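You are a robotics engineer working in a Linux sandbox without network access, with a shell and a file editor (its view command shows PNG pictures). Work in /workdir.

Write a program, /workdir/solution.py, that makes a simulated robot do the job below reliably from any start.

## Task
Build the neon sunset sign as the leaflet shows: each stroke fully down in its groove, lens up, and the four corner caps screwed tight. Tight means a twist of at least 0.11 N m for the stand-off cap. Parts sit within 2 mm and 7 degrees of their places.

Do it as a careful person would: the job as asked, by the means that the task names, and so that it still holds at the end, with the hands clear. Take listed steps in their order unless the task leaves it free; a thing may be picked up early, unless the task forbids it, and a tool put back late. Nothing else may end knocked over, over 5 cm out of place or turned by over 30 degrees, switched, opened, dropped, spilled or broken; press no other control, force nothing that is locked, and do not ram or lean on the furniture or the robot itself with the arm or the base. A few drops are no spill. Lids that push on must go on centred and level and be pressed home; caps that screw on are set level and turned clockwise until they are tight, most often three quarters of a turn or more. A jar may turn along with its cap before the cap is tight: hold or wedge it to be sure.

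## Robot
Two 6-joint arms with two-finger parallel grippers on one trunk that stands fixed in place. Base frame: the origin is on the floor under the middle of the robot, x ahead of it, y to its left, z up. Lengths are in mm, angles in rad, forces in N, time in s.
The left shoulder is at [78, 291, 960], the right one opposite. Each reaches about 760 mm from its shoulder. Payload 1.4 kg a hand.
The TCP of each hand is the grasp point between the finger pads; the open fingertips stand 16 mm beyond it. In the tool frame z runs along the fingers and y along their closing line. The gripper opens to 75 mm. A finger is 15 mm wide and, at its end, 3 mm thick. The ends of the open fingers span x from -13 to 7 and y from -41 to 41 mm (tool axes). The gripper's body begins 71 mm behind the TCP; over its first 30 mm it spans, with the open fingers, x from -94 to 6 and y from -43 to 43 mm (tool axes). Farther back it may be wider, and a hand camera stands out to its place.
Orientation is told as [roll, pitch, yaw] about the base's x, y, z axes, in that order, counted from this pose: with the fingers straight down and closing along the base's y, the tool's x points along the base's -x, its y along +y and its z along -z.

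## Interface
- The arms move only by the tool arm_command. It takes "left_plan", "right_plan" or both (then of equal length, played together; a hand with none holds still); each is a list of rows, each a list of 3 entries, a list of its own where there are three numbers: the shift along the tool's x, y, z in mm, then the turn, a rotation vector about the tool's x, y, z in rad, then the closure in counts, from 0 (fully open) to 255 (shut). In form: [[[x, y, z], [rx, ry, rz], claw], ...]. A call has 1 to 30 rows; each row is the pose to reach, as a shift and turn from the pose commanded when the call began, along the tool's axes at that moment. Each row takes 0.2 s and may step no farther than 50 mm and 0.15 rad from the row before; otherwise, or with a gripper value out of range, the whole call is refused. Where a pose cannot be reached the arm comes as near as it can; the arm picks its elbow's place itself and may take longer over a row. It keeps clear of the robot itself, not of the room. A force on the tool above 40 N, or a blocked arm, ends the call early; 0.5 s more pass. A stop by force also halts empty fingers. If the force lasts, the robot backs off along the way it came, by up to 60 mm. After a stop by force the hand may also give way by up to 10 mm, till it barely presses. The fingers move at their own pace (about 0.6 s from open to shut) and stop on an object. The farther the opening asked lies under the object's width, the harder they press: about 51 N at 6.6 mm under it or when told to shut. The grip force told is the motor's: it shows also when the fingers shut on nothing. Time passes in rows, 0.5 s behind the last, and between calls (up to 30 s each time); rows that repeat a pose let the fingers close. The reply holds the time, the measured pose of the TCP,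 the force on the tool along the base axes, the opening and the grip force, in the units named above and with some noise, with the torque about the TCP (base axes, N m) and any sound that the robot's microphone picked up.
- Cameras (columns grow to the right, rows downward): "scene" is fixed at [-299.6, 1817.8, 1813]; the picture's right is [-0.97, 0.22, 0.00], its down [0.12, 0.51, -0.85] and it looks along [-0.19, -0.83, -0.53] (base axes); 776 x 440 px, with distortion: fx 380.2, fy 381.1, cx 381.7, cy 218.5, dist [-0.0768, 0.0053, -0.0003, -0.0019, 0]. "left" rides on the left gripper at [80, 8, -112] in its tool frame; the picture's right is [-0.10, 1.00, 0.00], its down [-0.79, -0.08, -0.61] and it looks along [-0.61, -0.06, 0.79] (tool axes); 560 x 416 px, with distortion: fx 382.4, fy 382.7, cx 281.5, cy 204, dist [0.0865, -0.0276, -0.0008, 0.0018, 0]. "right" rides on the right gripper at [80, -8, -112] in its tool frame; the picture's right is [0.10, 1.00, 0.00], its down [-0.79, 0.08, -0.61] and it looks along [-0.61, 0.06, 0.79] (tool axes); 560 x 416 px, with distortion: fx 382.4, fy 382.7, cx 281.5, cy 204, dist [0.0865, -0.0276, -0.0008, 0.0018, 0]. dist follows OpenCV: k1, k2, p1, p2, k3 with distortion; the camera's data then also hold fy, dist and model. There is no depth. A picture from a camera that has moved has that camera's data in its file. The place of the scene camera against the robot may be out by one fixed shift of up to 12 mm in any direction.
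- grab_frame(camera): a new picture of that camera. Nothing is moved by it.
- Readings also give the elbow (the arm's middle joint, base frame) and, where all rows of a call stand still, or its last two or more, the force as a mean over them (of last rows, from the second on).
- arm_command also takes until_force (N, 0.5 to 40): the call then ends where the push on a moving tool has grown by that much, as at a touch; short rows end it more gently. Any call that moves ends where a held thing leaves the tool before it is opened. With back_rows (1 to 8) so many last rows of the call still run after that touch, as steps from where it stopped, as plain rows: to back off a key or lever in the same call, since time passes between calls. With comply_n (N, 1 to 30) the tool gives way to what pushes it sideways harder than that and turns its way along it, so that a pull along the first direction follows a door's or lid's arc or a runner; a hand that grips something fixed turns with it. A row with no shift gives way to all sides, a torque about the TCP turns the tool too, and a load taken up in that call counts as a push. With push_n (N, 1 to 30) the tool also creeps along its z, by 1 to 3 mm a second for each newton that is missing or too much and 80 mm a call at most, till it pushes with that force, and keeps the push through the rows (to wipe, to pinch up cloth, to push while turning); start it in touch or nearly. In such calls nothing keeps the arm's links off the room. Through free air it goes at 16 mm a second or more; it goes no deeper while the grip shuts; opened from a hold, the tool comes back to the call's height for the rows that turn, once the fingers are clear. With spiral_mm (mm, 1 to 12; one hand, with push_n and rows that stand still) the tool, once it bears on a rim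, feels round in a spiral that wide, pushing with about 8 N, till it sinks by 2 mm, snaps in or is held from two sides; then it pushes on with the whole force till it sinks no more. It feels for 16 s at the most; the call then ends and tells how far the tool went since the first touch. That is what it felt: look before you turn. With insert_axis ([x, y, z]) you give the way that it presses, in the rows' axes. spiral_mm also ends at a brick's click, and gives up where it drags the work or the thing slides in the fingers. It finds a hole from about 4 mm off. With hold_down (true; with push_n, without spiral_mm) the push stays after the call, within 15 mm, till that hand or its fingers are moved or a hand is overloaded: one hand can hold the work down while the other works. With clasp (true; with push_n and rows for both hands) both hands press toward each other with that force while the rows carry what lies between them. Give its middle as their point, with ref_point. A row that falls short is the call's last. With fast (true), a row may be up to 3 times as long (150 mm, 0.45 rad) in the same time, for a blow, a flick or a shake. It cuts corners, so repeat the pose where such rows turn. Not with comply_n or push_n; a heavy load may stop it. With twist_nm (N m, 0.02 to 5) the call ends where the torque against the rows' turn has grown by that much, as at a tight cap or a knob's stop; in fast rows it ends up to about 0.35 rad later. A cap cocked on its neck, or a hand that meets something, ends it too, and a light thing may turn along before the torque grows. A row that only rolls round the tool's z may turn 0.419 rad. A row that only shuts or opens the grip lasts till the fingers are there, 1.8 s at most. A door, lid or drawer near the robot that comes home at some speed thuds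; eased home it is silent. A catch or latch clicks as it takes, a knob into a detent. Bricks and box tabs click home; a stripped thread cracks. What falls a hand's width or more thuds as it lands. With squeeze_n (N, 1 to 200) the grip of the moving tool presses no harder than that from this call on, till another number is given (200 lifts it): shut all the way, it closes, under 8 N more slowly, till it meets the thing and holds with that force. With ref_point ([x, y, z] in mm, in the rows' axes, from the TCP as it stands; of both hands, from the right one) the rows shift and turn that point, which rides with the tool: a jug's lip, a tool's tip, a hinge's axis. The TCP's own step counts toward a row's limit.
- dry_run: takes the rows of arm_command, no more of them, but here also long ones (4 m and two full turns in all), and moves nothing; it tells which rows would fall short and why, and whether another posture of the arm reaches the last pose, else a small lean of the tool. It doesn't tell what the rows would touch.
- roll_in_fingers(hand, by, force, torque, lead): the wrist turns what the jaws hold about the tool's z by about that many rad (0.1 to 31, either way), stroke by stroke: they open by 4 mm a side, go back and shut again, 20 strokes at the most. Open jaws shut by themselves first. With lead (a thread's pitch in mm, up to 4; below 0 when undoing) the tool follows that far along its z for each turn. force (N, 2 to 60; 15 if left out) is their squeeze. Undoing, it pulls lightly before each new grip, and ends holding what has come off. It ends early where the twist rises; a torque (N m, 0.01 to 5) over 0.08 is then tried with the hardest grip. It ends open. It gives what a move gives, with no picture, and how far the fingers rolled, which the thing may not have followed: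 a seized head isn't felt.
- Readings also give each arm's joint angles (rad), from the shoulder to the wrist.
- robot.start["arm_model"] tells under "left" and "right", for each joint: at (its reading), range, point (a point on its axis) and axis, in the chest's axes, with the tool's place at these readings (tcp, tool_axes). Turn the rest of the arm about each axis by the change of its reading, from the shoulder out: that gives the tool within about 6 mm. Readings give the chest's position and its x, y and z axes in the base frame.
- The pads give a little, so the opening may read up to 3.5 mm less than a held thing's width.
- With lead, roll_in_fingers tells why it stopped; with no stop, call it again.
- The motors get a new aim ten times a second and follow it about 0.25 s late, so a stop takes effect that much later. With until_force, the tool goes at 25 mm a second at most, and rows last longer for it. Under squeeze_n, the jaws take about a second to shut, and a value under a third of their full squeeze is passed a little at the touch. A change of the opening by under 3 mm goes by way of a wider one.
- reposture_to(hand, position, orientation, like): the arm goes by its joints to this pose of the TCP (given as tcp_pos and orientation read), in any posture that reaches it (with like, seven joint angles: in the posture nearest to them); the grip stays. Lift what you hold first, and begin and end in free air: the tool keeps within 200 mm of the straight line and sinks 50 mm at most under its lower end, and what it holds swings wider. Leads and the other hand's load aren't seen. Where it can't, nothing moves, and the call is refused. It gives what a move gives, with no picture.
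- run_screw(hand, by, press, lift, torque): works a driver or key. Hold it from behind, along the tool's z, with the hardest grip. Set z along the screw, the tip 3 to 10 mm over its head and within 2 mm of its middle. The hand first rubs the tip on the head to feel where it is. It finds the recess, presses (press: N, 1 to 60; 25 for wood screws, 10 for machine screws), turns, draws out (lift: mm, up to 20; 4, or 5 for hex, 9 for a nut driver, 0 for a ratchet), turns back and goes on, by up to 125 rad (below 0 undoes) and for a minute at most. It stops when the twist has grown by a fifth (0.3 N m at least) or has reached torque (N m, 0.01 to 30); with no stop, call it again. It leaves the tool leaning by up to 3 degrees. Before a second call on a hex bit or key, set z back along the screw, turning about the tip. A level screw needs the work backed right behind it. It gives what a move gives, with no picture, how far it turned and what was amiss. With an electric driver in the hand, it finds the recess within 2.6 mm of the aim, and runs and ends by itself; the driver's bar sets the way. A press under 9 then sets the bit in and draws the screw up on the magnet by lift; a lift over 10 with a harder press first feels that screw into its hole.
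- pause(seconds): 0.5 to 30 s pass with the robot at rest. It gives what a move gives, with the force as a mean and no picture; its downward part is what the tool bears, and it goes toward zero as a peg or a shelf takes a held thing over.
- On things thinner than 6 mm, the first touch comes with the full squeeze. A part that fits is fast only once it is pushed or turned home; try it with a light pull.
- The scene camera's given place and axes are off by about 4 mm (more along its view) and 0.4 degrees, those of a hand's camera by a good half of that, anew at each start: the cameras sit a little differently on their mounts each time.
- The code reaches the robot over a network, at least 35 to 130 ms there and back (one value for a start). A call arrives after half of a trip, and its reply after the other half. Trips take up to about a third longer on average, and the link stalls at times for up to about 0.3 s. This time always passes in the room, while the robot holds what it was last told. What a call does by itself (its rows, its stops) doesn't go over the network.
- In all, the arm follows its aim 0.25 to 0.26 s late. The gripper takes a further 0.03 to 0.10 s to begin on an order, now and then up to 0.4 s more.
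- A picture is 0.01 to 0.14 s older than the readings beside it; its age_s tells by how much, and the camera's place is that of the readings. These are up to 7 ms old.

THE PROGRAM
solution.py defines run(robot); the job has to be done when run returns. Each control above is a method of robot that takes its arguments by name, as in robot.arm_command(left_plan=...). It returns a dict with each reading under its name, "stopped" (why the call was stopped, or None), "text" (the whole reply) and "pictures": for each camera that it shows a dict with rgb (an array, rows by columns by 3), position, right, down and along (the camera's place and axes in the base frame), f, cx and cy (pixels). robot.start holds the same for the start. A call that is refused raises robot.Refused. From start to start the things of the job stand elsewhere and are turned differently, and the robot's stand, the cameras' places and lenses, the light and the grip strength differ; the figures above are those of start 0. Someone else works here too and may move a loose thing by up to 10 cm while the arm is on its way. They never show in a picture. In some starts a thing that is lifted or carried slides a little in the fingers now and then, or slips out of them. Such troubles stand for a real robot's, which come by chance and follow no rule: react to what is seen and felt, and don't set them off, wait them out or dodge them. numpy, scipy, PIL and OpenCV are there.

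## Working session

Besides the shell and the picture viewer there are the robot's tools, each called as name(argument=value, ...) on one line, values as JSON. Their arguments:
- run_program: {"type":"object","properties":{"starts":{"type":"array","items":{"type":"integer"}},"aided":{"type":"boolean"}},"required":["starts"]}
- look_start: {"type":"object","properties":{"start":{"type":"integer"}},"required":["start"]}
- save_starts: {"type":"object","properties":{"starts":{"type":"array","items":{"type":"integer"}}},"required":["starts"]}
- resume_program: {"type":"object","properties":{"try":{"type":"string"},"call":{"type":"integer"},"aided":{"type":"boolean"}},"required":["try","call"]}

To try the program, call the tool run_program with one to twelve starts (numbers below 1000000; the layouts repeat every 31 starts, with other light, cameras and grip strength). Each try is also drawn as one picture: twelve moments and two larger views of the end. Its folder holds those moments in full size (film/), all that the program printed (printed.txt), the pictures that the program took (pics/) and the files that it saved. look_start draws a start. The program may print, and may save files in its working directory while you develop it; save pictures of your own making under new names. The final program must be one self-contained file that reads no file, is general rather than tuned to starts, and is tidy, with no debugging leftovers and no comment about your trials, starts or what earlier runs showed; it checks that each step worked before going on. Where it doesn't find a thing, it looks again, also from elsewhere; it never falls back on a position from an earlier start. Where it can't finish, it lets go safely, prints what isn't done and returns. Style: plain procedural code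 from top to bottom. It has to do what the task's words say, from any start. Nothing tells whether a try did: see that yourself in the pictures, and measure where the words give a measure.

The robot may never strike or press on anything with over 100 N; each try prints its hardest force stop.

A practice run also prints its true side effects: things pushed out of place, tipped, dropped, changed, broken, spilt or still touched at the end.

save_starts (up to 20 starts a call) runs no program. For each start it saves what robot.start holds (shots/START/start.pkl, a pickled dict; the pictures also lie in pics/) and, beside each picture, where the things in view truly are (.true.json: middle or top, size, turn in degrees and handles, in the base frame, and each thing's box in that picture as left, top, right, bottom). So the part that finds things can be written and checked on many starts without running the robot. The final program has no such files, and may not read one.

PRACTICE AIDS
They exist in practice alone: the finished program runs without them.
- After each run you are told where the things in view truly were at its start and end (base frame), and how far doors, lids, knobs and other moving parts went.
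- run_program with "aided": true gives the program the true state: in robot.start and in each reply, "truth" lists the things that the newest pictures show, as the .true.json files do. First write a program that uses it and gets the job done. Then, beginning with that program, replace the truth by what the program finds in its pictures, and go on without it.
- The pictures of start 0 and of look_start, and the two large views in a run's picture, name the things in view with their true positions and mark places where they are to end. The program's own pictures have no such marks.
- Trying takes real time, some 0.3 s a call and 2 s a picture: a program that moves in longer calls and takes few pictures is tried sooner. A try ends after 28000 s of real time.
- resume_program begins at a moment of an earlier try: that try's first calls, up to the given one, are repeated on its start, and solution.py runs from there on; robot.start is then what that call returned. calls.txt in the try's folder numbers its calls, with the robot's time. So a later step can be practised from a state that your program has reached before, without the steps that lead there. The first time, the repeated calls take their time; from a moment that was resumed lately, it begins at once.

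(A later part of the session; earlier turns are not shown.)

```bash
cd /workdir/dev; wc -l src/*.py; cat src/p5_plan.py
```

```text
    32 src/dbg.py
   364 src/p1_geom.py
   270 src/p2_board.py
   274 src/p3_parts.py
   170 src/p4_motion.py
   482 src/p5_plan.py
   125 src/p6_survey.py
   172 src/p7_a_look.py
   295 src/p7_b_handle.py
   187 src/p7_c_board.py
   156 src/p7_d_stroke.py
   161 src/p7_e_cap.py
    62 src/p8_main.py
  2750 total

# ---------------------------------------------------------------- the map of the table

MAP_ORIGIN, MAP_CELL, MAP_SHAPE = np.array([100.0, -800.0]), 2.0, (800, 450)
MAP_POINTS = np.dstack([*np.meshgrid(MAP_ORIGIN[0] + MAP_CELL * np.arange(MAP_SHAPE[1]),
                                     MAP_ORIGIN[1] + MAP_CELL * np.arange(MAP_SHAPE[0])),
                        np.full(MAP_SHAPE, TABLE_Z)])
LEAFLET_HEIGHT, LEAFLET_SLOPE, LEAFLET_DEPTH, CLUTTER_HEIGHT = 265.0, 2.0, 200.0, 45.0
# On the map the arms' plate is higher than it is, since a camera right over it would see nothing.
PLATE = np.float32(np.where((MAP_POINTS[..., 0] < PLATE_FRONT - 40) & (np.abs(MAP_POINTS[..., 1]) < PLATE_HALF_WIDTH),
                            PLATE_TOP + 48, TABLE_Z))


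def cells_of(points):
    return (points[..., :2] - MAP_ORIGIN) / MAP_CELL


def disc(radius):
    size = 2 * round(radius / MAP_CELL) + 1
    return cv2.getStructuringElement(cv2.MORPH_ELLIPSE, (size, size))


def board_footprint(board, margin=0.0):
    mask = np.zeros(MAP_SHAPE, np.uint8)
    corners = (BOARD_HALF + margin) * np.sign(STUDS)
    fill_hull(mask, cells_of(apply(board, np.c_[corners, np.zeros(4)])))
    return mask


def map_table(views):
    """Finds the table's top and what stands on it for good: the leaflet and other clutter."""
    seen, wood, white = np.zeros((3,) + MAP_SHAPE, np.float32)
    for view in views:
        eye, pixels = view['camera'][:3, 3], project(view, MAP_POINTS)
        shown = at_pixels(view['free'], pixels) & (norm(MAP_POINTS[..., :2] - eye[:2]) < 2.2 * (eye[2] - TABLE_Z))
        shown &= (MAP_POINTS - eye) @ view['camera'][:3, 2] > 0
        seen += shown
        wood += shown & at_pixels(colour_mask(view, 'wood'), pixels)
        white += shown & at_pixels(colour_mask(view, 'white'), pixels)
    bare = cv2.morphologyEx(np.uint8(wood > 0), cv2.MORPH_OPEN, disc(12))
    table = np.zeros(MAP_SHAPE, np.uint8)
    fill_hull(table, np.argwhere(bare)[:, ::-1])
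    hidden = np.uint8((seen > 0) & (wood == 0) & (MAP_POINTS[..., 0] > PLATE_FRONT + 50))
    hidden &= 1 - board_footprint(WORLD['board'], 10)
    hidden = cv2.morphologyEx(cv2.morphologyEx(hidden, cv2.MORPH_CLOSE, disc(3)) & table, cv2.MORPH_OPEN, disc(18))
    heights = np.float32(CLUTTER_HEIGHT * hidden)
    count, labels = cv2.connectedComponents(hidden)
    for label in range(1, count):
        patch = labels == label
        if white[patch].sum() > 0.3 * seen[patch].sum() and patch.any(1).sum() * MAP_CELL > 150:
            behind = MAP_CELL * (np.arange(MAP_SHAPE[1]) - patch.argmax(1)[:, None])
            page = patch.any(1)[:, None] & (behind >= 0) & (behind < LEAFLET_DEPTH)
            heights[page] = np.minimum(20 + LEAFLET_SLOPE * behind[page], LEAFLET_HEIGHT)
    WORLD['fixtures'] = np.maximum(PLATE, TABLE_Z + cv2.dilate(heights, disc(4)))
    WORLD['table'] = table
    WORLD['unseen'] = np.uint8(seen == 0) & table


def draw_thing(heights, kind, T):
    points = apply(T, MESHES[kind])
    corners, top = np.int32(np.rint(cells_of(points) * 16)), float(points[..., 2].max())
    for near, far in zip(corners, corners[1:]):
        cv2.fillConvexPoly(heights, cv2.convexHull(np.vstack([near, far])), top, shift=4)


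def draw_board(heights):
    board = WORLD['board']
    np.maximum(heights, BOARD_Z * board_footprint(board, 1), out=heights)
    for groove in WORLD['filled']:
        draw_thing(heights, GROOVES[groove][0], board @ seat_of(groove))
    for stud, place in enumerate(STUDS):
        radius, top = (CAP_RADIUS, CAP_HEIGHT + 4) if stud in WORLD['capped'] else (STUD_RADIUS, STUD_HEIGHT)
        cell = np.rint(cells_of(apply(board, [*place, 0]))).astype(int)
        cv2.circle(heights, cell.tolist(), round(radius / MAP_CELL), BOARD_Z + top, -1)


def things_but(*left_out):
    return [thing for thing in WORLD['things'] if not any(thing is other for other in left_out)]


def height_maps(things=None, with_board=True):
    """The heights of what stands on the table: as they are, and widened for coarse checks."""
    heights = WORLD['fixtures'].copy()
    if with_board:
        draw_board(heights)
    for thing in WORLD['things'] if things is None else things:
        draw_thing(heights, thing['kind'], thing['pose'])
    return heights, cv2.dilate(heights, disc(8))


def box_points(low, high, spacing):
    """Points on the surface of a box."""
    runs = [np.linspace(a, b, max(2, math.ceil((b - a) / spacing) + 1)) for a, b in zip(low, high)]
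    grid = np.stack(np.meshgrid(*runs, indexing='ij'), -1).reshape(-1, 3)
    return grid[(np.isclose(grid, low) | np.isclose(grid, high)).any(1)]


def hand_points(hand, width):
    """Points on the hand at this opening: close together on the fingers' ends, sparse elsewhere."""
    def sections(levels, spacing):
        points = []
        for z in levels:
            front, back, thick = (np.interp(-z, -FINGER[:, 0], FINGER[:, k]) for k in (1, 2, 3))
            points += [(x, side * (width / 2 + y), z) for x in np.linspace(back, front, int((front - back) / spacing) + 2)
                       for y in (0, thick + 1) for side in (1, -1)]
        return np.array(points)

    y = 8 * SIDE[hand]
    return sections((16, 12, 7, 1, -6), 5), np.vstack([
        sections((-25, -45, -65), 25), box_points((-94, -50, -105), (8, 50, -71), 25),
        box_points((-80, -36, -200), (-8, 36, -130), 36), box_points((75, y - 13, -134), (100, y + 13, -108), 13),
        [(30, y, -110), (55, y, -112)]])


def clearance(maps, poses, points):
    """How high the hand stays, at the least, over all that is under it at these poses."""
    gaps = []
    for heights, cloud, margin in zip(maps, points, (0, 4)):
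        places = cloud @ np.swapaxes(poses[..., :3, :3], -1, -2) + poses[..., None, :3, 3]
        cells = np.rint(cells_of(places)).astype(int)
        under = heights[np.clip(cells[..., 1], 0, MAP_SHAPE[0] - 1), np.clip(cells[..., 0], 0, MAP_SHAPE[1] - 1)]
        gaps.append((places[..., 2] - under).min(-1) - margin)
    return np.minimum(*gaps)


# ---------------------------------------------------------------- getting about

CARRY_Z = 816.0


def within_reach(hand, T):
    """The pose T, drawn toward the shoulder and leant as far as is needed to reach it."""
    inward = unit((SHOULDER[hand] - T[:3, 3]) * [1, 1, 0])
    for _ in range(20):
        if min(true_joints(hand, T)[2], readings_for(hand, T)[2]) > 0.43:
            break
        T = shifted(T, 6 * inward)
    joints = readings_for(hand, T)
    allowed = np.clip(joints, JOINT_LOW + 0.03, JOINT_HIGH - 0.03)
    return T if np.array_equal(joints, allowed) else true_pose(hand, allowed)


def aloft(hand, T, level=CARRY_Z):
    """The pose T with the fingertips raised to at least this level."""
    return within_reach(hand, raised(T, max(0.0, level - apply(T, TIP)[2])))


def drawn_in(hand, T, distance):
    outward = (T[:3, 3] - SHOULDER[hand]) * [1, 1, 0]
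    return shifted(T, -unit(outward) * np.clip(norm(outward) - 330, 0, distance))


def travel(hand, goal, claw=None):
    """Goes up, over and down to the goal, round the leaflet if that is in the way."""
    maps, (fine, coarse), held = height_maps(), hand_points(hand, 40), ARM[hand]['held']
    if held:
        fine = np.vstack([fine, apply(held['grip'], MESHES[held['kind']][::2, ::5].reshape(-1, 3))])
    wide = cv2.dilate(maps[1], disc(18))
    start, end = aloft(hand, aim(hand)), aloft(hand, goal)
    if ARM[hand]['adrift'] or claw not in (None, ARM[hand]['claw']) and apply(tool(hand), TIP)[2] < BOARD_Z:
        drive(hand, [start])
        anchor(hand)
    ways = []
    for back, lift in ((0, 0), (0, 30), (60, 0), (130, 10), (220, 30)):
        stops = [start] + [within_reach(hand, raised(drawn_in(hand, T, back), lift)) for T in (start, end)
                           if back or lift] + [end]
        path = np.array([start] + [T for A, B in zip(stops, stops[1:]) for T in swing(hand, A, B)])
        path = np.array([within_reach(hand, T) for T in path])
        poses = np.concatenate([path, (path[1:] + path[:-1]) / 2])
        risk = (np.clip(12 - clearance((wide, wide), poses, (fine, coarse)), 0, 30).sum()
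                + 20 * np.clip(8 - clearance(maps, poses, (fine, coarse)), 0, 30).sum())
        ways.append((risk + 15 * len(ways), len(ways), list(path)))
        if min(ways)[0] < 15 * len(ways):
            break
    path = min(ways)[2]
    if readings_for(hand, goal)[2] < SWINGING_ELBOW:
        path = path[:1] + eased(path)
    return drive(hand, path + [blend(end, goal, share) for share in (0.4, 0.8, 1)], claw)


def mirrored_pose(hand, x, y, z, heading, tilt):
    """A pose of the left hand, with its angles in degrees, or its mirror image for the right hand."""
    return tool_pose((x, y * SIDE[hand], z), math.radians(heading) * SIDE[hand], math.radians(tilt))


def park(hand):
    rest = mirrored_pose(hand, 232, 380, 930, 25, 5)
    return norm((tool(hand) - rest)[:3, 3]) < 30 or travel(hand, rest)


def view_pose(hand, point, distance, roll=0, tilt=0, side=0, maps=None):
    """A pose from which the camera sees this point well, or None; angles are in degrees."""
    heading = math.atan2(point[1] - SHOULDER[hand][1], point[0] - SHOULDER[hand][0])
    for lean in np.radians(tilt + np.array([0, 10, -10, 20, -20, 30])):
        T = pose(turn=(0, 0, heading)) @ pose(turn=(0, -lean, 0)) @ pose(turn=(math.radians(side), 0, 0))
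        T[:3, :3] = T[:3, :3] @ pose(turn=(0, 0, math.radians(roll)))[:3, :3] @ FINGERS_DOWN
        sight = T[:3, :3] @ [-math.sin(0.45), 0, math.cos(0.45)]
        T = shifted(T, np.array(point) - sight * distance - T[:3, :3] @ MOUNT[hand][:3, 3])
        if ease(hand, T) > 0.03 and clearance(maps or height_maps(), T, hand_points(hand, 40)) > 15:
            return T
    return None


# ---------------------------------------------------------------- grasps

TILTS = np.radians([-32, -24, -16, -8, 0, 8, 15, 22, 29, 35, 41, 46, 50])
GRIP_HEIGHT = 5.2
PICK_ROOM, RELEASE_ROOM = 11.0, 6.0
# Closing jaws turn a stroke that lies askew between them: degrees, added opening and cost.
SKEWS = [(0, 0, 0), (22, 10, 2.0), (-22, 10, 2.0), (42, 22, 4.0), (-42, 22, 4.0)]


def hold_at(place, yaw, tilt):
    """The TCP's pose for holding a thing whose foot is at this place."""
    return tool_pose(np.add(place, (0, 0, GRIP_HEIGHT + 5.5 * abs(math.sin(tilt)))), yaw, tilt)


def grasp_table(kind):
    """All grasps of an upright thing: the TCP's poses in its frame, their places, widths and costs."""
    if kind == 'cap':
        holds = [((0, 0), yaw, 2 * CAP_RADIUS, 0) for yaw in np.radians(np.arange(0, 180, 15))]
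    else:
        length = line_length(kind)
        distances = length / 2 + 6 * np.arange(-int((length / 2 - 7) / 6), int((length / 2 - 7) / 6) + 1)
        places, tangents = along_line(kind, distances)
        bends = norm(along_line(kind, distances + 6)[1] - along_line(kind, distances - 6)[1])
        off_middle = norm(places - MESHES[kind][:, 5, :2].mean(0))
        holds = [(place, math.atan2(tangent[1], tangent[0]), 8.0, off / 25 + bend)
                 for place, tangent, bend, off in zip(places, tangents, bends, off_middle - off_middle.min()) if bend < 0.38]
        if kind == 'ray':
            holds.append(((0, 0), math.pi / 2, length - 1, 1.0))
    grasps = [(hold_at((*place, 0), yaw + flip, tilt), (*place, 0), width, cost + ((tilt - 0.1) / 0.55) ** 2)
              for place, yaw, width, cost in holds for flip in (0, math.pi) for tilt in TILTS]
    return dict(zip(('pose', 'place', 'width', 'cost'), map(np.array, zip(*grasps))))


def fallen_table(width, length, place, height):
    """The grasps of a fallen thing, across its width or from foot to top, with the costs of turning it upright from each."""
    turning = {(1, -32): 0.0, (1, -28): 1.5, (-1, 46): 2.0, (-1, 50): 2.5}
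    grasps = [(hold_at(place, side * math.pi / 2, math.radians(tilt)), width, tilt, turning.get((side, tilt), np.inf))
              for side in (1, -1) for tilt in (-28, *np.rint(np.degrees(TILTS)))]
    grasps += [(hold_at((0, 0, height), yaw, tilt), length, math.degrees(tilt), np.inf) for yaw in (0, math.pi) for tilt in TILTS]
    poses, widths, tilts, righting = map(np.array, zip(*grasps))
    return {'pose': poses, 'place': np.zeros((len(poses), 3)), 'width': widths, 'righting': righting,
            'cost': (tilts / 45) ** 2 + 2 * (widths < width)}


GRASPS = {**{kind: grasp_table(kind) for kind in KINDS},
          'fallen ray': fallen_table(line_length('ray') - 1, STROKE_HEIGHT, (0, 1, -2.8), -3.6),
          'fallen cap': fallen_table(2 * CAP_RADIUS, CAP_HEIGHT, (0, 1, -0.8), 1.5)}


def reach_costs(hand, poses):
    """How awkward these poses are for an arm; inf where it can't reach them."""
    slack = ease(hand, poses)
    return np.where(slack > 0, 0.12 / (np.maximum(slack, 0) + 0.05), np.inf)


def pose_costs(hand, poses, openings, maps):
    """The costs of having the hand at these poses with these openings; inf where it can't be."""
    costs = reach_costs(hand, poses)
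    for opening in np.unique(openings):
        chosen = np.isfinite(costs) & (openings == opening)
        if chosen.any():
            fits = clearance(maps, poses[chosen], hand_points(hand, opening)) > 1
            roomy = clearance(maps, poses[chosen], hand_points(hand, opening + 6)) > 1
            costs[chosen] += np.where(fits, 0.6 * ~roomy, np.inf)
    return costs


def new_thing(kind, T, askew=False):
    """A loose thing; one that may not stand level is askew, and troubles mark grasps that failed."""
    return {'kind': kind, 'pose': T, 'askew': askew, 'moves': 0,
            'troubles': {hand: np.zeros(len(GRASPS[kind]['cost'])) for hand in HANDS}}


def blame(thing, hand, grasp):
    """Makes a grasp, and those like it, less likely to be chosen again."""
    axes = GRASPS[thing['kind']]['pose'][:, :3, :3]
    thing['troubles'][hand] += 1.5 * np.exp(-((axes - axes[grasp]) ** 2).sum((1, 2)) / 0.3)
    thing['troubles'][hand][grasp] += 1.5


def skewed(kind, grasp, degrees):
    return turned(GRASPS[kind]['pose'][grasp], (0, 0, math.radians(degrees)), GRASPS[kind]['place'][grasp])


def pick_costs(hand, thing, maps):
    """For each grasp the cost of picking a thing up with it, and the number of the skew it takes."""
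    table, costs = GRASPS[thing['kind']], []
    for degrees, wider, extra in SKEWS:
        holds = np.array([skewed(thing['kind'], grasp, degrees) for grasp in range(len(table['pose']))])
        costs.append(extra + table['cost'] + thing['troubles'][hand] + np.where((table['width'] > 8) & (degrees != 0), np.inf, 0)
                     + pose_costs(hand, thing['pose'] @ holds, table['width'] + PICK_ROOM + wider, maps))
        if np.isfinite(costs[0]).any():
            break
    return np.min(costs, 0), np.argmin(costs, 0)


# ---------------------------------------------------------------- ways into the grooves

# A stroke goes in with one corner of an end first: its pitch and roll for that, and their cost.
LEAD_TILTS = [(math.radians(9), math.radians(14), 0.0), (math.radians(6), math.radians(7), 1.5)]
FOOT_HALF_WIDTH = PROFILE[0, 0]


def leads_of(kind):
    """The ends that can go in first, as frames with x out of the stroke, each with the side that dips."""
    line, leads = MESHES[kind][:, 5, :2], []
    for end, before in ((0, 1), (-1, -2)):
        frame = flat_pose(*line[end], 0, math.atan2(*(line[end] - line[before])[::-1]))
        rest = apply(inverse(frame), MESHES[kind][:, 5] * [1, 1, 0])
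        leads += [{'frame': frame, 'side': side} for side in (1, -1)
                  if (-rest @ [0.16, 0.25 * side, 0] >= 0.11 * norm(rest) - 0.01).all()]
    return leads


LEADS = {kind: leads_of(kind) for kind in LINES}


def led_in(way, place, share=1.0, yaw=0.0):
    """A stroke's pose on its way into a groove, with its lead at a place counted from the groove's mouth."""
    turn = share * np.array([-way['side'] * way['roll'], way['pitch'], 0])
    lift = GROOVE_DEPTH + FOOT_HALF_WIDTH * abs(turn[0])
    return (WORLD['board'] @ way['seat'] @ way['frame'] @ pose(np.add(place, (0, 0, lift)), (0, 0, yaw))
            @ pose(turn=turn) @ inverse(way['frame']))


def ways_into(groove):
    kind, seat = GROOVES[groove][0], seat_of(groove)
    seats = [seat, seat @ pose(turn=(0, 0, math.pi))] if kind in REVERSIBLE else [seat]
    return [dict(lead, seat=seat, pitch=pitch, roll=roll, cost=cost)
            for seat in seats for lead in LEADS[kind] for pitch, roll, cost in LEAD_TILTS]


def pressing_costs(hand, poses, openings, maps):
    """As pose_costs; an arm that is nearly straight has no feeling, and a camera that is low has no view."""
    lowness = np.arccos(-(poses @ MOUNT[hand])[..., 2, 2])
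    return (pose_costs(hand, poses, openings, maps) + 12 * np.maximum(1.0 - readings_for(hand, poses)[..., 2], 0)
            + 12 * np.maximum(lowness - 1.2, 0))


def way_costs(hand, groove, grasps, maps):
    """The costs of each way into a groove (rows) with each of these grasps (columns)."""
    table, costs = GRASPS[GROOVES[groove][0]], []
    holds, widths = table['pose'][grasps], table['width'][grasps]
    for way in ways_into(groove):
        level = pressing_costs(hand, led_in(way, (0, 0, -2), 0) @ holds, widths + RELEASE_ROOM, maps)
        tilted = pressing_costs(hand, led_in(way, (-3, 0, 0)) @ holds, widths + 4, maps)
        lever = norm((holds @ [*TIP, 1])[:, :2] - way['frame'][:2, 3])
        costs.append(way['cost'] + np.maximum(level, tilted) + lever / 40)
    return np.array(costs)


def groove_costs(hand, groove, maps):
    """For each grasp, the cost of setting a stroke into its groove with it."""
    return way_costs(hand, groove, slice(None), maps).min(0)


# ---------------------------------------------------------------- ways onto the studs

CAP_OPENING = 2 * CAP_RADIUS + 8


def stud_place(stud):
    return apply(WORLD['board'], [*STUDS[stud], 0])


def turning_hold(stud, heading, tilt):
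    return hold_at(stud_place(stud) + [0, 0, 0.8], heading, tilt)


def turning_way(hands, stud, maps):
    """The hand, tilt, middle heading and sweep that turn a stud's cap with the arm bent and at rest; or None."""
    ways = []
    for hand in hands:
        yaws = math.atan2(*(stud_place(stud) - SHOULDER[hand])[1::-1]) + np.radians(np.arange(-120, 121, 4))
        for tilt in TILTS[TILTS >= 0]:
            poses = np.array([turning_hold(stud, yaw, tilt) for yaw in yaws])
            fine = (ease(hand, poses) > 0.04) & (clearance(maps, poses, hand_points(hand, CAP_OPENING)) > 1)
            edges = np.nonzero(np.diff(np.r_[0, fine, 0]))[0]
            for first, end in zip(edges[::2], edges[1::2]):
                spare = max(0, end - first - 37) // 2
                arc, joints = yaws[first + spare:end - spare], readings_for(hand, poses[first + spare:end - spare])
                sweep, stir = np.ptp(arc), np.abs(np.diff(joints[:, :3], axis=0)).sum()
                if sweep > 0.3:
                    ways.append({'hand': hand, 'tilt': tilt, 'middle': arc.mean(), 'sweep': sweep,
                                 'cost': (4 + 2.5 * stir) / sweep + 4 * max(1.1 - joints[:, 2].min(), 0)})
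    return min(ways, key=lambda way: way['cost'], default=None)


def heading_of(T):
    """The heading that a tool with a level closing line leans along."""
    return np.arctan2(-T[..., 0, 1], T[..., 1, 1])


def stud_costs(hand, stud, maps):
    """For each grasp, the cost of setting a cap onto a stud with it."""
    table, way = GRASPS['cap'], turning_way([hand], stud, maps)
    if way is None:
        return np.full(len(table['cost']), np.inf)
    caps = np.array([flat_pose(*stud_place(stud) + [0, 0, 5], way['middle'] - own) for own in heading_of(table['pose'])])
    return pressing_costs(hand, caps @ table['pose'], table['width'] + RELEASE_ROOM, maps) + 1


# ---------------------------------------------------------------- plans

def free_places(kind, maps, avoid=None):
    """Poses at which a thing can be set down on the open table, and how cramped each one is."""
    free = WORLD['table'] & (1 - WORLD['unseen']) & np.uint8(maps[0] <= TABLE_Z)
    room = MAP_CELL * cv2.distanceTransform(free if avoid is None else free & (1 - avoid), cv2.DIST_L2, 5)
    spots = MAP_POINTS[::12, ::12][(room[::12, ::12] > 12) & (MAP_POINTS[::12, ::12, 0] > PLATE_FRONT + 80)]
    spots = spots[np.argsort(np.max([norm(spots - SHOULDER[hand]) for hand in HANDS], 0))][:260]
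    yaws = [0] if kind == 'cap' else np.radians(np.arange(0, 360, 20))
    poses = np.array([flat_pose(*spot, yaw) for spot in spots for yaw in yaws]).reshape(-1, 4, 4)
    outline = MESHES[kind][:, [1, 5, 9, 13] if kind.endswith('cap') else [1, 5, 9]].reshape(-1, 3)
    cells = np.rint(cells_of(outline @ np.swapaxes(poses[:, :3, :3], 1, 2) + poses[:, None, :3, 3])).astype(int)
    least = room[np.clip(cells[..., 1], 0, MAP_SHAPE[0] - 1), np.clip(cells[..., 0], 0, MAP_SHAPE[1] - 1)].min(1)
    return poses[least > 20], 25 / np.minimum(least[least > 20], 45)


def best_legs(kind, places, costs, maps=None):
    """For each place the cheapest of both hands' few best grasps there: costs, hands and grasps."""
    table, legs = GRASPS[kind], []
    for hand in HANDS:
        for grasp in np.argsort(costs[hand])[:12]:
            if np.isfinite(costs[hand][grasp]):
                poses = places @ table['pose'][grasp]
                there = (reach_costs(hand, poses) if maps is None else
                         pose_costs(hand, poses, np.full(len(poses), table['width'][grasp] + PICK_ROOM), maps))
                legs.append((costs[hand][grasp] + there, hand, grasp))
    if not legs:
        return np.full(len(places), np.inf), None, None
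    totals, hands, grasps = map(np.array, zip(*legs))
    return totals.min(0), hands[totals.argmin(0)], grasps[totals.argmin(0)]


def any_grasp(kind):
    return {hand: GRASPS[kind]['cost'] for hand in HANDS}


def staging_plan(thing, first, second, avoid=None):
    """The best place on the table between a first and a second grasp, by their costs for each hand."""
    kind, maps = thing['kind'], height_maps(things_but(thing))
    places, cramped = free_places(kind, maps, avoid)
    if not len(places):
        return None
    rough = cramped + sum(best_legs(kind, places, costs)[0] for costs in (first, second))
    chosen = np.argsort(rough)[:300]
    there, hands, grasps = best_legs(kind, places[chosen], first, maps)
    onward = best_legs(kind, places[chosen], second, maps)[0]
    best = np.argmin(cramped[chosen] + there + onward)
    if not np.isfinite(there[best] + onward[best]):
        return None
    return {'cost': there[best] + onward[best], 'onward': onward[best], 'hand': str(hands[best]),
            'grasp': grasps[best], 'place': places[chosen[best]]}


def plan_for(things, finish):
    """The next move for one of these things: to its goal, or to a place from where it can get there."""
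    kind, maps, plans, picks = things[0]['kind'], height_maps(), [], []
    for thing in things:
        picks.append({hand: pick_costs(hand, thing, maps) for hand in HANDS})
        for hand, (costs, skews) in picks[-1].items():
            total = costs + finish[hand] + (np.inf if thing['askew'] else 0)
            plans.append({'cost': total.min(), 'thing': thing, 'hand': hand, 'grasp': total.argmin(),
                          'skew': skews[total.argmin()]})
    best = min(plans, key=lambda plan: plan['cost'])
    onward = {hand: finish[hand] + GRASPS[kind]['cost'] for hand in HANDS}
    least = min(costs.min() for costs in onward.values())
    if best['cost'] < least + 3.5 + 3 * best['thing']['moves']:
        return best
    staged = []
    for thing, pick in zip(things, picks):
        first = {hand: pick[hand][0] for hand in HANDS}
        plan = staging_plan(thing, first, onward)
        # Where one place on the way isn't enough, any place will do from which the thing is easy to take.
        if plan is None and not np.isfinite(best['cost']) and np.isfinite(least) and thing['moves'] < 3:
            plan = staging_plan(thing, {hand: first[hand] + 20 for hand in HANDS}, any_grasp(kind))
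        if plan and plan['onward'] < best['cost'] - 2:
            staged.append(dict(plan, thing=thing, skew=pick[plan['hand']][1][plan['grasp']]))
    return min(staged, key=lambda plan: plan['cost'], default=best if np.isfinite(best['cost']) else None)
```

```bash
cd /workdir/dev; cat src/p7_e_cap.py src/p8_main.py
```

```text
# ---------------------------------------------------------------- screwing a cap on

TIGHT_TWIST = 0.17
# Where a cap comes down on its stud, along the tool's heading and across it, and the sizes of a rub's steps.
CAP_TAPS = [(0, 0, 0), (-2.5, 0, 0), (2.5, 0, 0), (0, 2.5, 0), (0, -2.5, 0)]
RUB = (0.4, 0.6, 0.8, 1, 1, 1, 1, 1, 1, 0.85, 0.7, 0.55, 0.4, 0.2, 0)


def press_on(hand, stud, heading):
    """Sets the held cap down on a stud and rubs it round there; True if the stud went into it."""
    held = ARM[hand]['held']

    def goal(place):
        return flat_pose(*stud_place(stud) + place, heading - heading_of(inverse(held['grip'])))

    def cap_place():
        return held_pose(hand)[:3, 3] - stud_place(stud)

    def step(place, force=(0, 0, 0)):
        return pushing(hand, goal(place) @ inverse(held['grip']), stud_place(stud) + place, force, lag)

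    def sinks_at(spot):
        drive(hand, [step((*spot, STUD_HEIGHT + 3 - 4 * share), (0, 0, -2 * share ** 2)) for share in (0.3, 0.6, 0.85, 1)])
        log('  C tap', cap_place())  #DBG
        middle, top = spot, max(cap_place()[2], STUD_HEIGHT - 1)
        # A cap that bears on the stud drifts off as it is rubbed round; each rub makes up for the last one's drift.
        for force in (1.6, 2.2, 2.8):
            if cap_place()[2] < top - 2.2 or norm(cap_place()[:2]) > 9:
                break
            drive(hand, [step((*middle, top - 1), (force * size * math.cos(turn), force * size * math.sin(turn), -2))
                         for size, turn in zip(RUB, np.arange(len(RUB)) * math.pi / 3)])
            log('  C rub', middle, cap_place())  #DBG
            middle = middle + np.clip(spot - cap_place()[:2], -5, 5)
        return cap_place()[2] < top - 2.2

    ahead = pose(turn=(0, 0, heading))
    for _ in range(2):
        view = hover(hand, lambda: goal(apply(ahead, (8, 0, STUD_HEIGHT + 13))))
        if not view:
            return False
        see_stud(view, stud)
        lag = lag_of(hand)
        for spot in apply(ahead, CAP_TAPS)[:, :2]:
            drive(hand, [step((*spot, STUD_HEIGHT + height)) for height in (10, 7, 5, 4, 3.3, 3)])
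            log('  C near', spot, cap_place())  #DBG
            lag = lag_of(hand)
            if sinks_at(spot):
                x, y, _ = cap_place()
                drive(hand, [step((x, y, 3), (*force, -3)) for force in ((1.5, 0), (0, 1.5), (-1.5, 0), (0, -1.5), (0, 0))])
                log('  C final', cap_place())  #DBG
                if 1.0 < cap_place()[2] < STUD_HEIGHT - 2.8 and norm(cap_place()[:2]) < 6:
                    return holding(hand)
                break
            drive(hand, [step((*spot, STUD_HEIGHT + height)) for height in (0, 3, 7)])
        log('NOT ON')  #DBG
        unload(hand)
    return False


def cap_pixels(view, stud):
    return silhouette(view, 'cap', pose(stud_place(stud) + [0, 0, 3]), 6)


def see_cap(view, stud, height):
    """Shifts the board's place so that a stud's cap is where it shows; False if it doesn't show."""
    T = pose(stud_place(stud) + [0, 0, height])
    for aside in ((0, 0, 0), (9, 0, 0), (-9, 0, 0), (0, 9, 0), (0, -9, 0)):
        fit = fit_thing(view, 'cap', shifted(T, aside), LYING_FLAT, (12, 8, 5, 3, 2))
        if fit and fit['share'] > 0.5:
            log('  cap', (fit['pose'] - T)[:3, 3], fit['share'], true_near(stud_place(stud)), true_board())  #DBG
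            WORLD['board'] = shifted(WORLD['board'], (fit['pose'] - T)[:3, 3] * [1, 1, 0])
            return True
    return False


def tighten(stud, way):
    """Turns a cap until two strokes running have met the twist of a tight one: whether they did, and the angle."""
    hand, first, last = way['hand'], way['middle'] + way['sweep'] / 2, way['middle'] - way['sweep'] / 2
    log('TURNING', stud, hand, np.degrees([way['tilt'], way['sweep']]), way['cost'])  #DBG

    def hold(heading):
        return turning_hold(stud, heading, way['tilt'])

    def heading():
        return way['middle'] + wrap(heading_of(tool(hand)) - way['middle'])

    def arc_to(end, step):
        return [hold(angle) for angle in np.linspace(heading(), end, math.ceil(abs(end - heading()) / step) + 2)[1:]]

    total, stops, misses, place = 0.0, 0, 0, stud_place(stud)
    view = hover(hand, lambda: raised(hold(first), 27), claw_for(CAP_OPENING + 4))
    while stops < 2 and total < 12 * math.pi and misses < 6:
        if view and not see_cap(view, stud, 4 - min(total / 5, 5)):
            see_board(view, stud_place(stud), cap_pixels(view, stud))
        anchor(hand)
        settle(hand, hold(first), 2.5, 2.2, 0.1, 3)
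        set_grip(hand, 0, squeeze_n=35)
        start, gripped = heading(), ARM[hand]['width'] > 2 * CAP_RADIUS - 5
        ran = gripped and drive(hand, arc_to(last, 0.13), twist_nm=TIGHT_TWIST)
        angle, gripped = start - heading(), ARM[hand]['width'] > 2 * CAP_RADIUS - 5
        met, strayed = gripped and 'torque' in ARM[hand]['stop'], norm(miss_of(hand, hold(heading()))[0]) > 5
        log('TURN', ran, math.degrees(angle), math.degrees(total), miss_of(hand, hold(heading()))[0], ARM[hand]['width'], WORLD['reply'][hand + '_grasp_force'])  #DBG
        total, stops = total + max(angle, 0.2), 0 if not met else stops + 1 if angle < 0.6 else 1
        set_grip(hand, CAP_OPENING)
        if not (met or ran and gripped):
            misses += 1
            rise(hand, 25)
            view = hover(hand, lambda: raised(hold(first), 27))
        elif stops < 2:
            drive(hand, arc_to(first, 0.28), fast=True)
            view = look(hand) if met or strayed or not view else None
    rise(hand, 38)
    if norm(stud_place(stud) - place) > 8:
        locate_board(hand)
    return stops == 2, total


def cap_height(hand, stud):
    """How high a cap's foot stands over the board; None if no cap is seen on the stud."""
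    def views():
        yield look(hand)
        yield from close_views(hand, pose(stud_place(stud)), range(0, 360, 60))

    for _, view in zip(range(4), views()):
        seen = see_board(view, stud_place(stud), cap_pixels(view, stud))
        fit = fit_thing(view, 'cap', pose(stud_place(stud) + [0, 0, 2.5]),
                        np.diag(1 / np.square([0.03, 0.03, 10, 0.001, 0.001, 0.001])), (8, 5, 3, 2))
        log('  cap height', seen, fit and (round(fit['pose'][2, 3] - stud_place(stud)[2], 1), round(fit['share'], 2)), true_near(stud_place(stud)))  #DBG
        if seen and fit and fit['share'] > 0.45:
            return fit['pose'][2, 3] - stud_place(stud)[2]
    return None


def build_cap(stud):
    def finish(hand, maps):
        return stud_costs(hand, stud, maps)

    for _ in range(4):
        hand = fetch('cap', finish)
        if hand is None:
            return
        way = turning_way([hand], stud, height_maps())
        if not (way and press_on(hand, stud, way['middle'])):
            if holding(hand):
                give_back(hand, finish)
            continue
        let_go(hand, RELEASE_ROOM + 3)
        if cap_height(hand, stud) is None and any(take_in(view, 'cap') for view in views_of(stud_place(stud), 240)):
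            continue
        total = 0.0
        for _ in range(3):
            way = turning_way(HANDS, stud, height_maps()) or way
            (tight, angle), height = tighten(stud, way), cap_height(way['hand'], stud)
            total += angle
            if tight and (total > 6 * math.pi or height is None or height < 1.6):
                WORLD['tight'].add(stud)
                break
        WORLD['capped'].add(stud)
        return


# ---------------------------------------------------------------- the job

def rake_in_far_things():
    """While the jib is still loose, draws in what is out of the hands' reach."""
    for _ in range(10):
        far = [thing for thing in WORLD['things'] if not can_pick(thing, height_maps([thing]))]
        if not far or not (any(clear_round(thing) or rake(thing) for thing in far) or arrange_board()):
            return


def mend_strokes():
    """Checks all strokes that are in, and sets those in again that have come up."""
    for groove in unseated_grooves():
        note_unseated(groove)
        build_stroke(groove)


def build_sign():
    """Does the leaflet's steps in their order, and ends at the first one that can't be done."""
    if not survey():
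        return
    arrange_board()
    for groove, (kind, *_) in enumerate(GROOVES):
        log('GROOVE', groove, kind)  #DBG
        if kind == 'jib':
            rake_in_far_things()
        if not build_stroke(groove):
            log('FAILED', groove)  #DBG
            continue  #DBG
            return
    mend_strokes()
    arrange_board()
    for stud in sorted(range(len(STUDS)), key=lambda stud: -stud_place(stud)[0]):
        log('STUD', stud)  #DBG
        build_cap(stud)
    mend_strokes()


def hands_clear():
    for hand in HANDS:
        if holding(hand):
            set_aside(hand)
        park(hand)


def run(robot):
    begin(robot)
    try:  #DBG
        work(robot)  #DBG
    finally:  #DBG
        dump()  #DBG
def work(robot):  #DBG
    for step in (build_sign, hands_clear):
        try:
            step()
        except robot.Refused as refusal:
            print('The robot refused a move:', refusal)
    undone = [f'{kind} (step {groove + 1})' for groove, (kind, *_) in enumerate(GROOVES) if groove not in WORLD['filled']]
    undone += [f'cap {stud + 1}' for stud in range(len(STUDS)) if stud not in WORLD['tight']]
    print('Not done: ' + ', '.join(undone) if undone else 'The sign is built.')
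```

```bash
cd /workdir/dev; cat src/p7_c_board.py
```

```text
# ---------------------------------------------------------------- moving the board

EASY_RADIUS, NEAREST_STUD, STUD_OPENING = 495.0, 275.0, 24.0
STUD_POINTS = np.c_[STUDS, np.zeros(4)]


def hover(hand, goal, claw=None):
    """Brings the held thing, or else the TCP, to goal() and measures the board; the view, or None after a slip."""
    for attempt in range(3):
        WORLD['board'], held = levelled(WORLD['board'], BOARD_Z), ARM[hand]['held']
        if not held:
            park(OTHER[hand])
            travel(hand, within_reach(hand, goal()), claw)
        elif not carry(hand, goal()):
            return None
        view = look(hand)
        if held and not see_grip(view) and held['moves'] < 3:
            return None
        if see_board(view, goal()[:3, 3], held_pixels(view)) or attempt == 2:
            return view
        locate_board(hand)


def board_distance(A, B):
    """How far the studs lie apart, in the mean, between poses of the board."""
    return norm(STUD_POINTS @ np.swapaxes((A - B)[..., :3, :3], -1, -2) + (A - B)[..., None, :3, 3]).mean(-1)


def board_goal():
    """The best place for the board: its studs in easy reach, and no loose thing shut in by it."""
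    board = levelled(WORLD['board'], BOARD_Z)
    boards = np.array([board] + [flat_pose(board[0, 3] + x, board[1, 3] + y, BOARD_Z, yaw_of(board) + yaw)
                                 for x in range(-225, 76, 15) for y in range(-180, 181, 15)
                                 for yaw in np.radians(range(-48, 49, 8))])
    studs = STUD_POINTS @ np.swapaxes(boards[:, :3, :3], 1, 2) + boards[:, None, :3, 3]
    radii = np.minimum(*[norm((studs - SHOULDER[hand])[..., :2]) for hand in HANDS])
    costs = ((np.maximum(radii - EASY_RADIUS, 0) / 10) ** 1.3).sum(1)
    rim = box_points((*-BOARD_HALF - 20, 0), (*BOARD_HALF + 20, 1), 30)[::2]
    cells = np.rint(cells_of(rim @ np.swapaxes(boards[:, :3, :3], 1, 2) + boards[:, None, :3, 3]))
    fits = at_pixels(WORLD['table'] & (WORLD['fixtures'] <= TABLE_Z), cells).all(1) & (studs[..., 0].min(1) > NEAREST_STUD)
    costs[1:] += np.where(fits, 3 + board_distance(boards, board) / 60, np.inf)[1:]
    for thing in WORLD['things']:
        if not thing['askew']:
            costs[1:] += 0.6 * (gap_to_board(boards, outline_of(thing)) < 34)[1:]
            shut_in = room_for(thing, height_maps([thing])) is None
            room = room_for(thing, height_maps([thing], with_board=False)) if shut_in else None
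            if room is not None:
                costs += 25 * (gap_to_board(boards, room[room[:, 2] < BOARD_Z + 22][::3]) < 28)
    return boards[costs.argmin()]


def dragged(board, stud, shift):
    """Where the board comes to lie when one of its studs is drawn by this shift."""
    for _ in range(8):
        lever = np.cross([0, 0, 1], board[:3, :3] @ STUD_POINTS[stud]) / norm(STUDS[stud])
        slide = np.linalg.solve(np.eye(3) + np.outer(lever, lever), shift / 8)
        board = flat_pose(*board[:3, 3] + slide, yaw_of(board) + lever @ slide / norm(STUDS[stud]))
    return board


def pull_board(goal):
    """Draws the board by a bare stud toward a pose; False if no pull would bring it nearer."""
    board, maps, table, pulls = levelled(WORLD['board'], BOARD_Z), height_maps(), GRASPS['cap'], []
    for stud in set(range(len(STUDS))) - WORLD['capped']:
        shift = apply(goal, STUD_POINTS[stud]) - apply(board, STUD_POINTS[stud])
        shift *= min(1, 75 / (norm(shift) + 1e-6))
        gain = board_distance(board, goal) - board_distance(dragged(board, stud, shift), goal)
        holds = shifted(table['pose'], stud_place(stud) - [0, 0, 1.5])
        for hand in HANDS if gain > 4 else ():
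            costs = table['cost'] + pose_costs(hand, holds, np.full(len(holds), STUD_OPENING), maps) + pose_costs(
                hand, shifted(holds, shift), np.full(len(holds), 8), (WORLD['fixtures'],) * 2)
            pulls.append((costs.min() - gain / 6, stud, hand, costs.argmin(), shift.tolist()))
    cost, stud, hand, grasp, shift = min(pulls, default=[np.inf] * 5)
    if not np.isfinite(cost):
        return False

    def hold():
        return shifted(table['pose'][grasp], stud_place(stud) - [0, 0, 1.5])

    log('PULL', stud, hand, np.array(shift), 'tilt', round(math.degrees(TILTS[grasp % len(TILTS)])))  #DBG
    hover(hand, lambda: raised(hold(), 24), claw_for(STUD_OPENING))
    if board_distance(levelled(WORLD['board'], BOARD_Z), board) > 15:
        return True
    settle(hand, hold(), 2.5, 1.8, 0.04, 4)
    lag = lag_of(hand)
    set_grip(hand, 0, squeeze_n=30)
    start = tool(hand)
    if 2 < ARM[hand]['width'] < 9:
        path = [shifted(start, share * np.array(shift)) for share in np.linspace(0, 1, 12)]
        drive(hand, [pushing(hand, T, apply(T, TIP), 4 * unit(np.array(shift)), lag) for T in path])
    log('  pulled', ARM[hand]['width'], apply(tool(hand), TIP) - apply(start, TIP), WORLD['reply'][hand + '_force'])  #DBG
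    WORLD['board'] = dragged(board, stud, (apply(tool(hand), TIP) - apply(start, TIP)) * [1, 1, 0])
    log('  foreseen', WORLD['board'][:2, 3], math.degrees(yaw_of(WORLD['board'])))  #DBG
    let_go(hand, STUD_OPENING - 6)
    locate_board(hand)
    return True


def arrange_board():
    """Moves the board where that is needed, having cleared its way; False if it stays where it is."""
    locate_board()
    start, goal = levelled(WORLD['board'], BOARD_Z), board_goal()
    log('ARRANGE', start[:2, 3], math.degrees(yaw_of(start)), goal[:2, 3], math.degrees(yaw_of(goal)))  #DBG
    if board_distance(start, goal) < 10:
        return False
    boards = np.array([blend(start, goal, share) for share in np.linspace(0, 1, 6)])
    way, stuck = np.max([board_footprint(T, 25) for T in boards], 0), []
    for _ in range(2 * len(WORLD['things'])):
        things = [thing for thing in things_but(*stuck)
                  if gap_to_board(boards, outline_of(thing)).min() < min(32, gap_to_board(start, outline_of(thing)) - 3)]
        if not things:
            break
        if not move_away(things[0], way):
            stuck.append(things[0])
    for _ in range(10):
        if board_distance(levelled(WORLD['board'], BOARD_Z), goal) < 12 or not pull_board(goal):
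            break
    return board_distance(levelled(WORLD['board'], BOARD_Z), start) > 8


# ---------------------------------------------------------------- fetching

def fetch(kind, finish):
    """Gets a thing into a hand that can bring it to its goal, at the cost finish(hand, maps); the hand, or None."""
    arranged, righting = False, kind in FALLS
    for _ in range(16):
        if righting and known('fallen ' + kind):
            righting = stand_up(kind)
            continue
        if not known(kind):
            if kind not in KINDS or not search(kind, WORLD['board'][:3, 3]):
                return None
            continue
        askew = [thing for thing in known(kind) if thing['askew']]
        maps = height_maps(things_but(*askew))
        costs = {hand: finish(hand, maps) for hand in HANDS}
        awkward = min((costs[hand] + GRASPS[kind]['cost']).min() for hand in HANDS) > 7
        plan = plan_for(askew or known(kind), costs)
        log('PLAN', kind, plan and (plan['hand'], round(float(plan['cost']), 1), plan['thing']['pose'][:3, 3].round().tolist(), 'tilt', round(180 - lean_of(GRASPS[kind]['pose'][plan['grasp']])), 'skew', int(plan['skew']), plan['place'][:2, 3].tolist() if 'place' in plan else ''))  #DBG
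        if plan is None and any(clear_round(thing) or rake(thing) for thing in known(kind) if not can_pick(thing, maps)):
            continue
        if (plan is None or awkward and not askew) and not arranged:
            arranged = True
            if arrange_board():
                continue
        if plan is None:
            return None
        if pick(plan):
            if 'place' not in plan:
                return plan['hand']
            put_down(plan['hand'], plan['place'])
    return None


def tell_sides(thing):
    """Looks along a fallen ray, from either end, to tell its lens from its foot."""
    flip, for_flip = flat_pose(0, 0, 0, math.pi), 0.0
    for _, view in zip(range(3), close_views(nearer_hand(thing['pose'][:3, 3]), thing['pose'], (0, 180))):
        fits = [ray_fit(view, 'fallen ray', thing['pose'] @ T, close_spread(thing), (0,)) for T in (np.eye(4), flip)]
        log('  fallen', [fit and round(float(fit['miss']), 2) for fit in fits], true_near(thing['pose'][:3, 3]))  #DBG
        if all(fits) and min(fit['miss'] for fit in fits) < 0.85:
            thing['pose'], for_flip = fits[0]['pose'], for_flip + fits[0]['miss'] - fits[1]['miss']
        if abs(for_flip) > 0.25:
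            break
    thing['pose'] = thing['pose'] @ (flip if for_flip > 0 else np.eye(4))


def stand_up(kind):
    """Takes a fallen ray or cap across its width and sets it on its foot; False if it can't be taken."""
    fallen = 'fallen ' + kind
    for thing in known(fallen) if kind == 'ray' else ():
        tell_sides(thing)
    hand = fetch(fallen, lambda hand, maps: GRASPS[fallen]['righting'])
    if hand is None:
        return not known(fallen)
    held, holds = ARM[hand]['held'], GRASPS[kind]['pose']
    grip = held['grip'] @ FALLS[kind]
    grasp = np.argmin(((holds - inverse(grip))[:, :3, :3] ** 2).sum((1, 2)))
    log('STAND UP', hand, np.degrees(turn_of(grip @ pose() @ holds[grasp])))  #DBG
    # The wrist turns as far as the table lets it; the thing drops through the last few degrees.
    grip[:3, :3] = holds[grasp, :3, :3].T
    ARM[hand]['held'] = dict(new_thing(kind, levelled(held['pose'], TABLE_Z)), grasp=grasp, grip=grip, taken=grip)
    rise(hand, 45)
    set_aside(hand)
    return True
```

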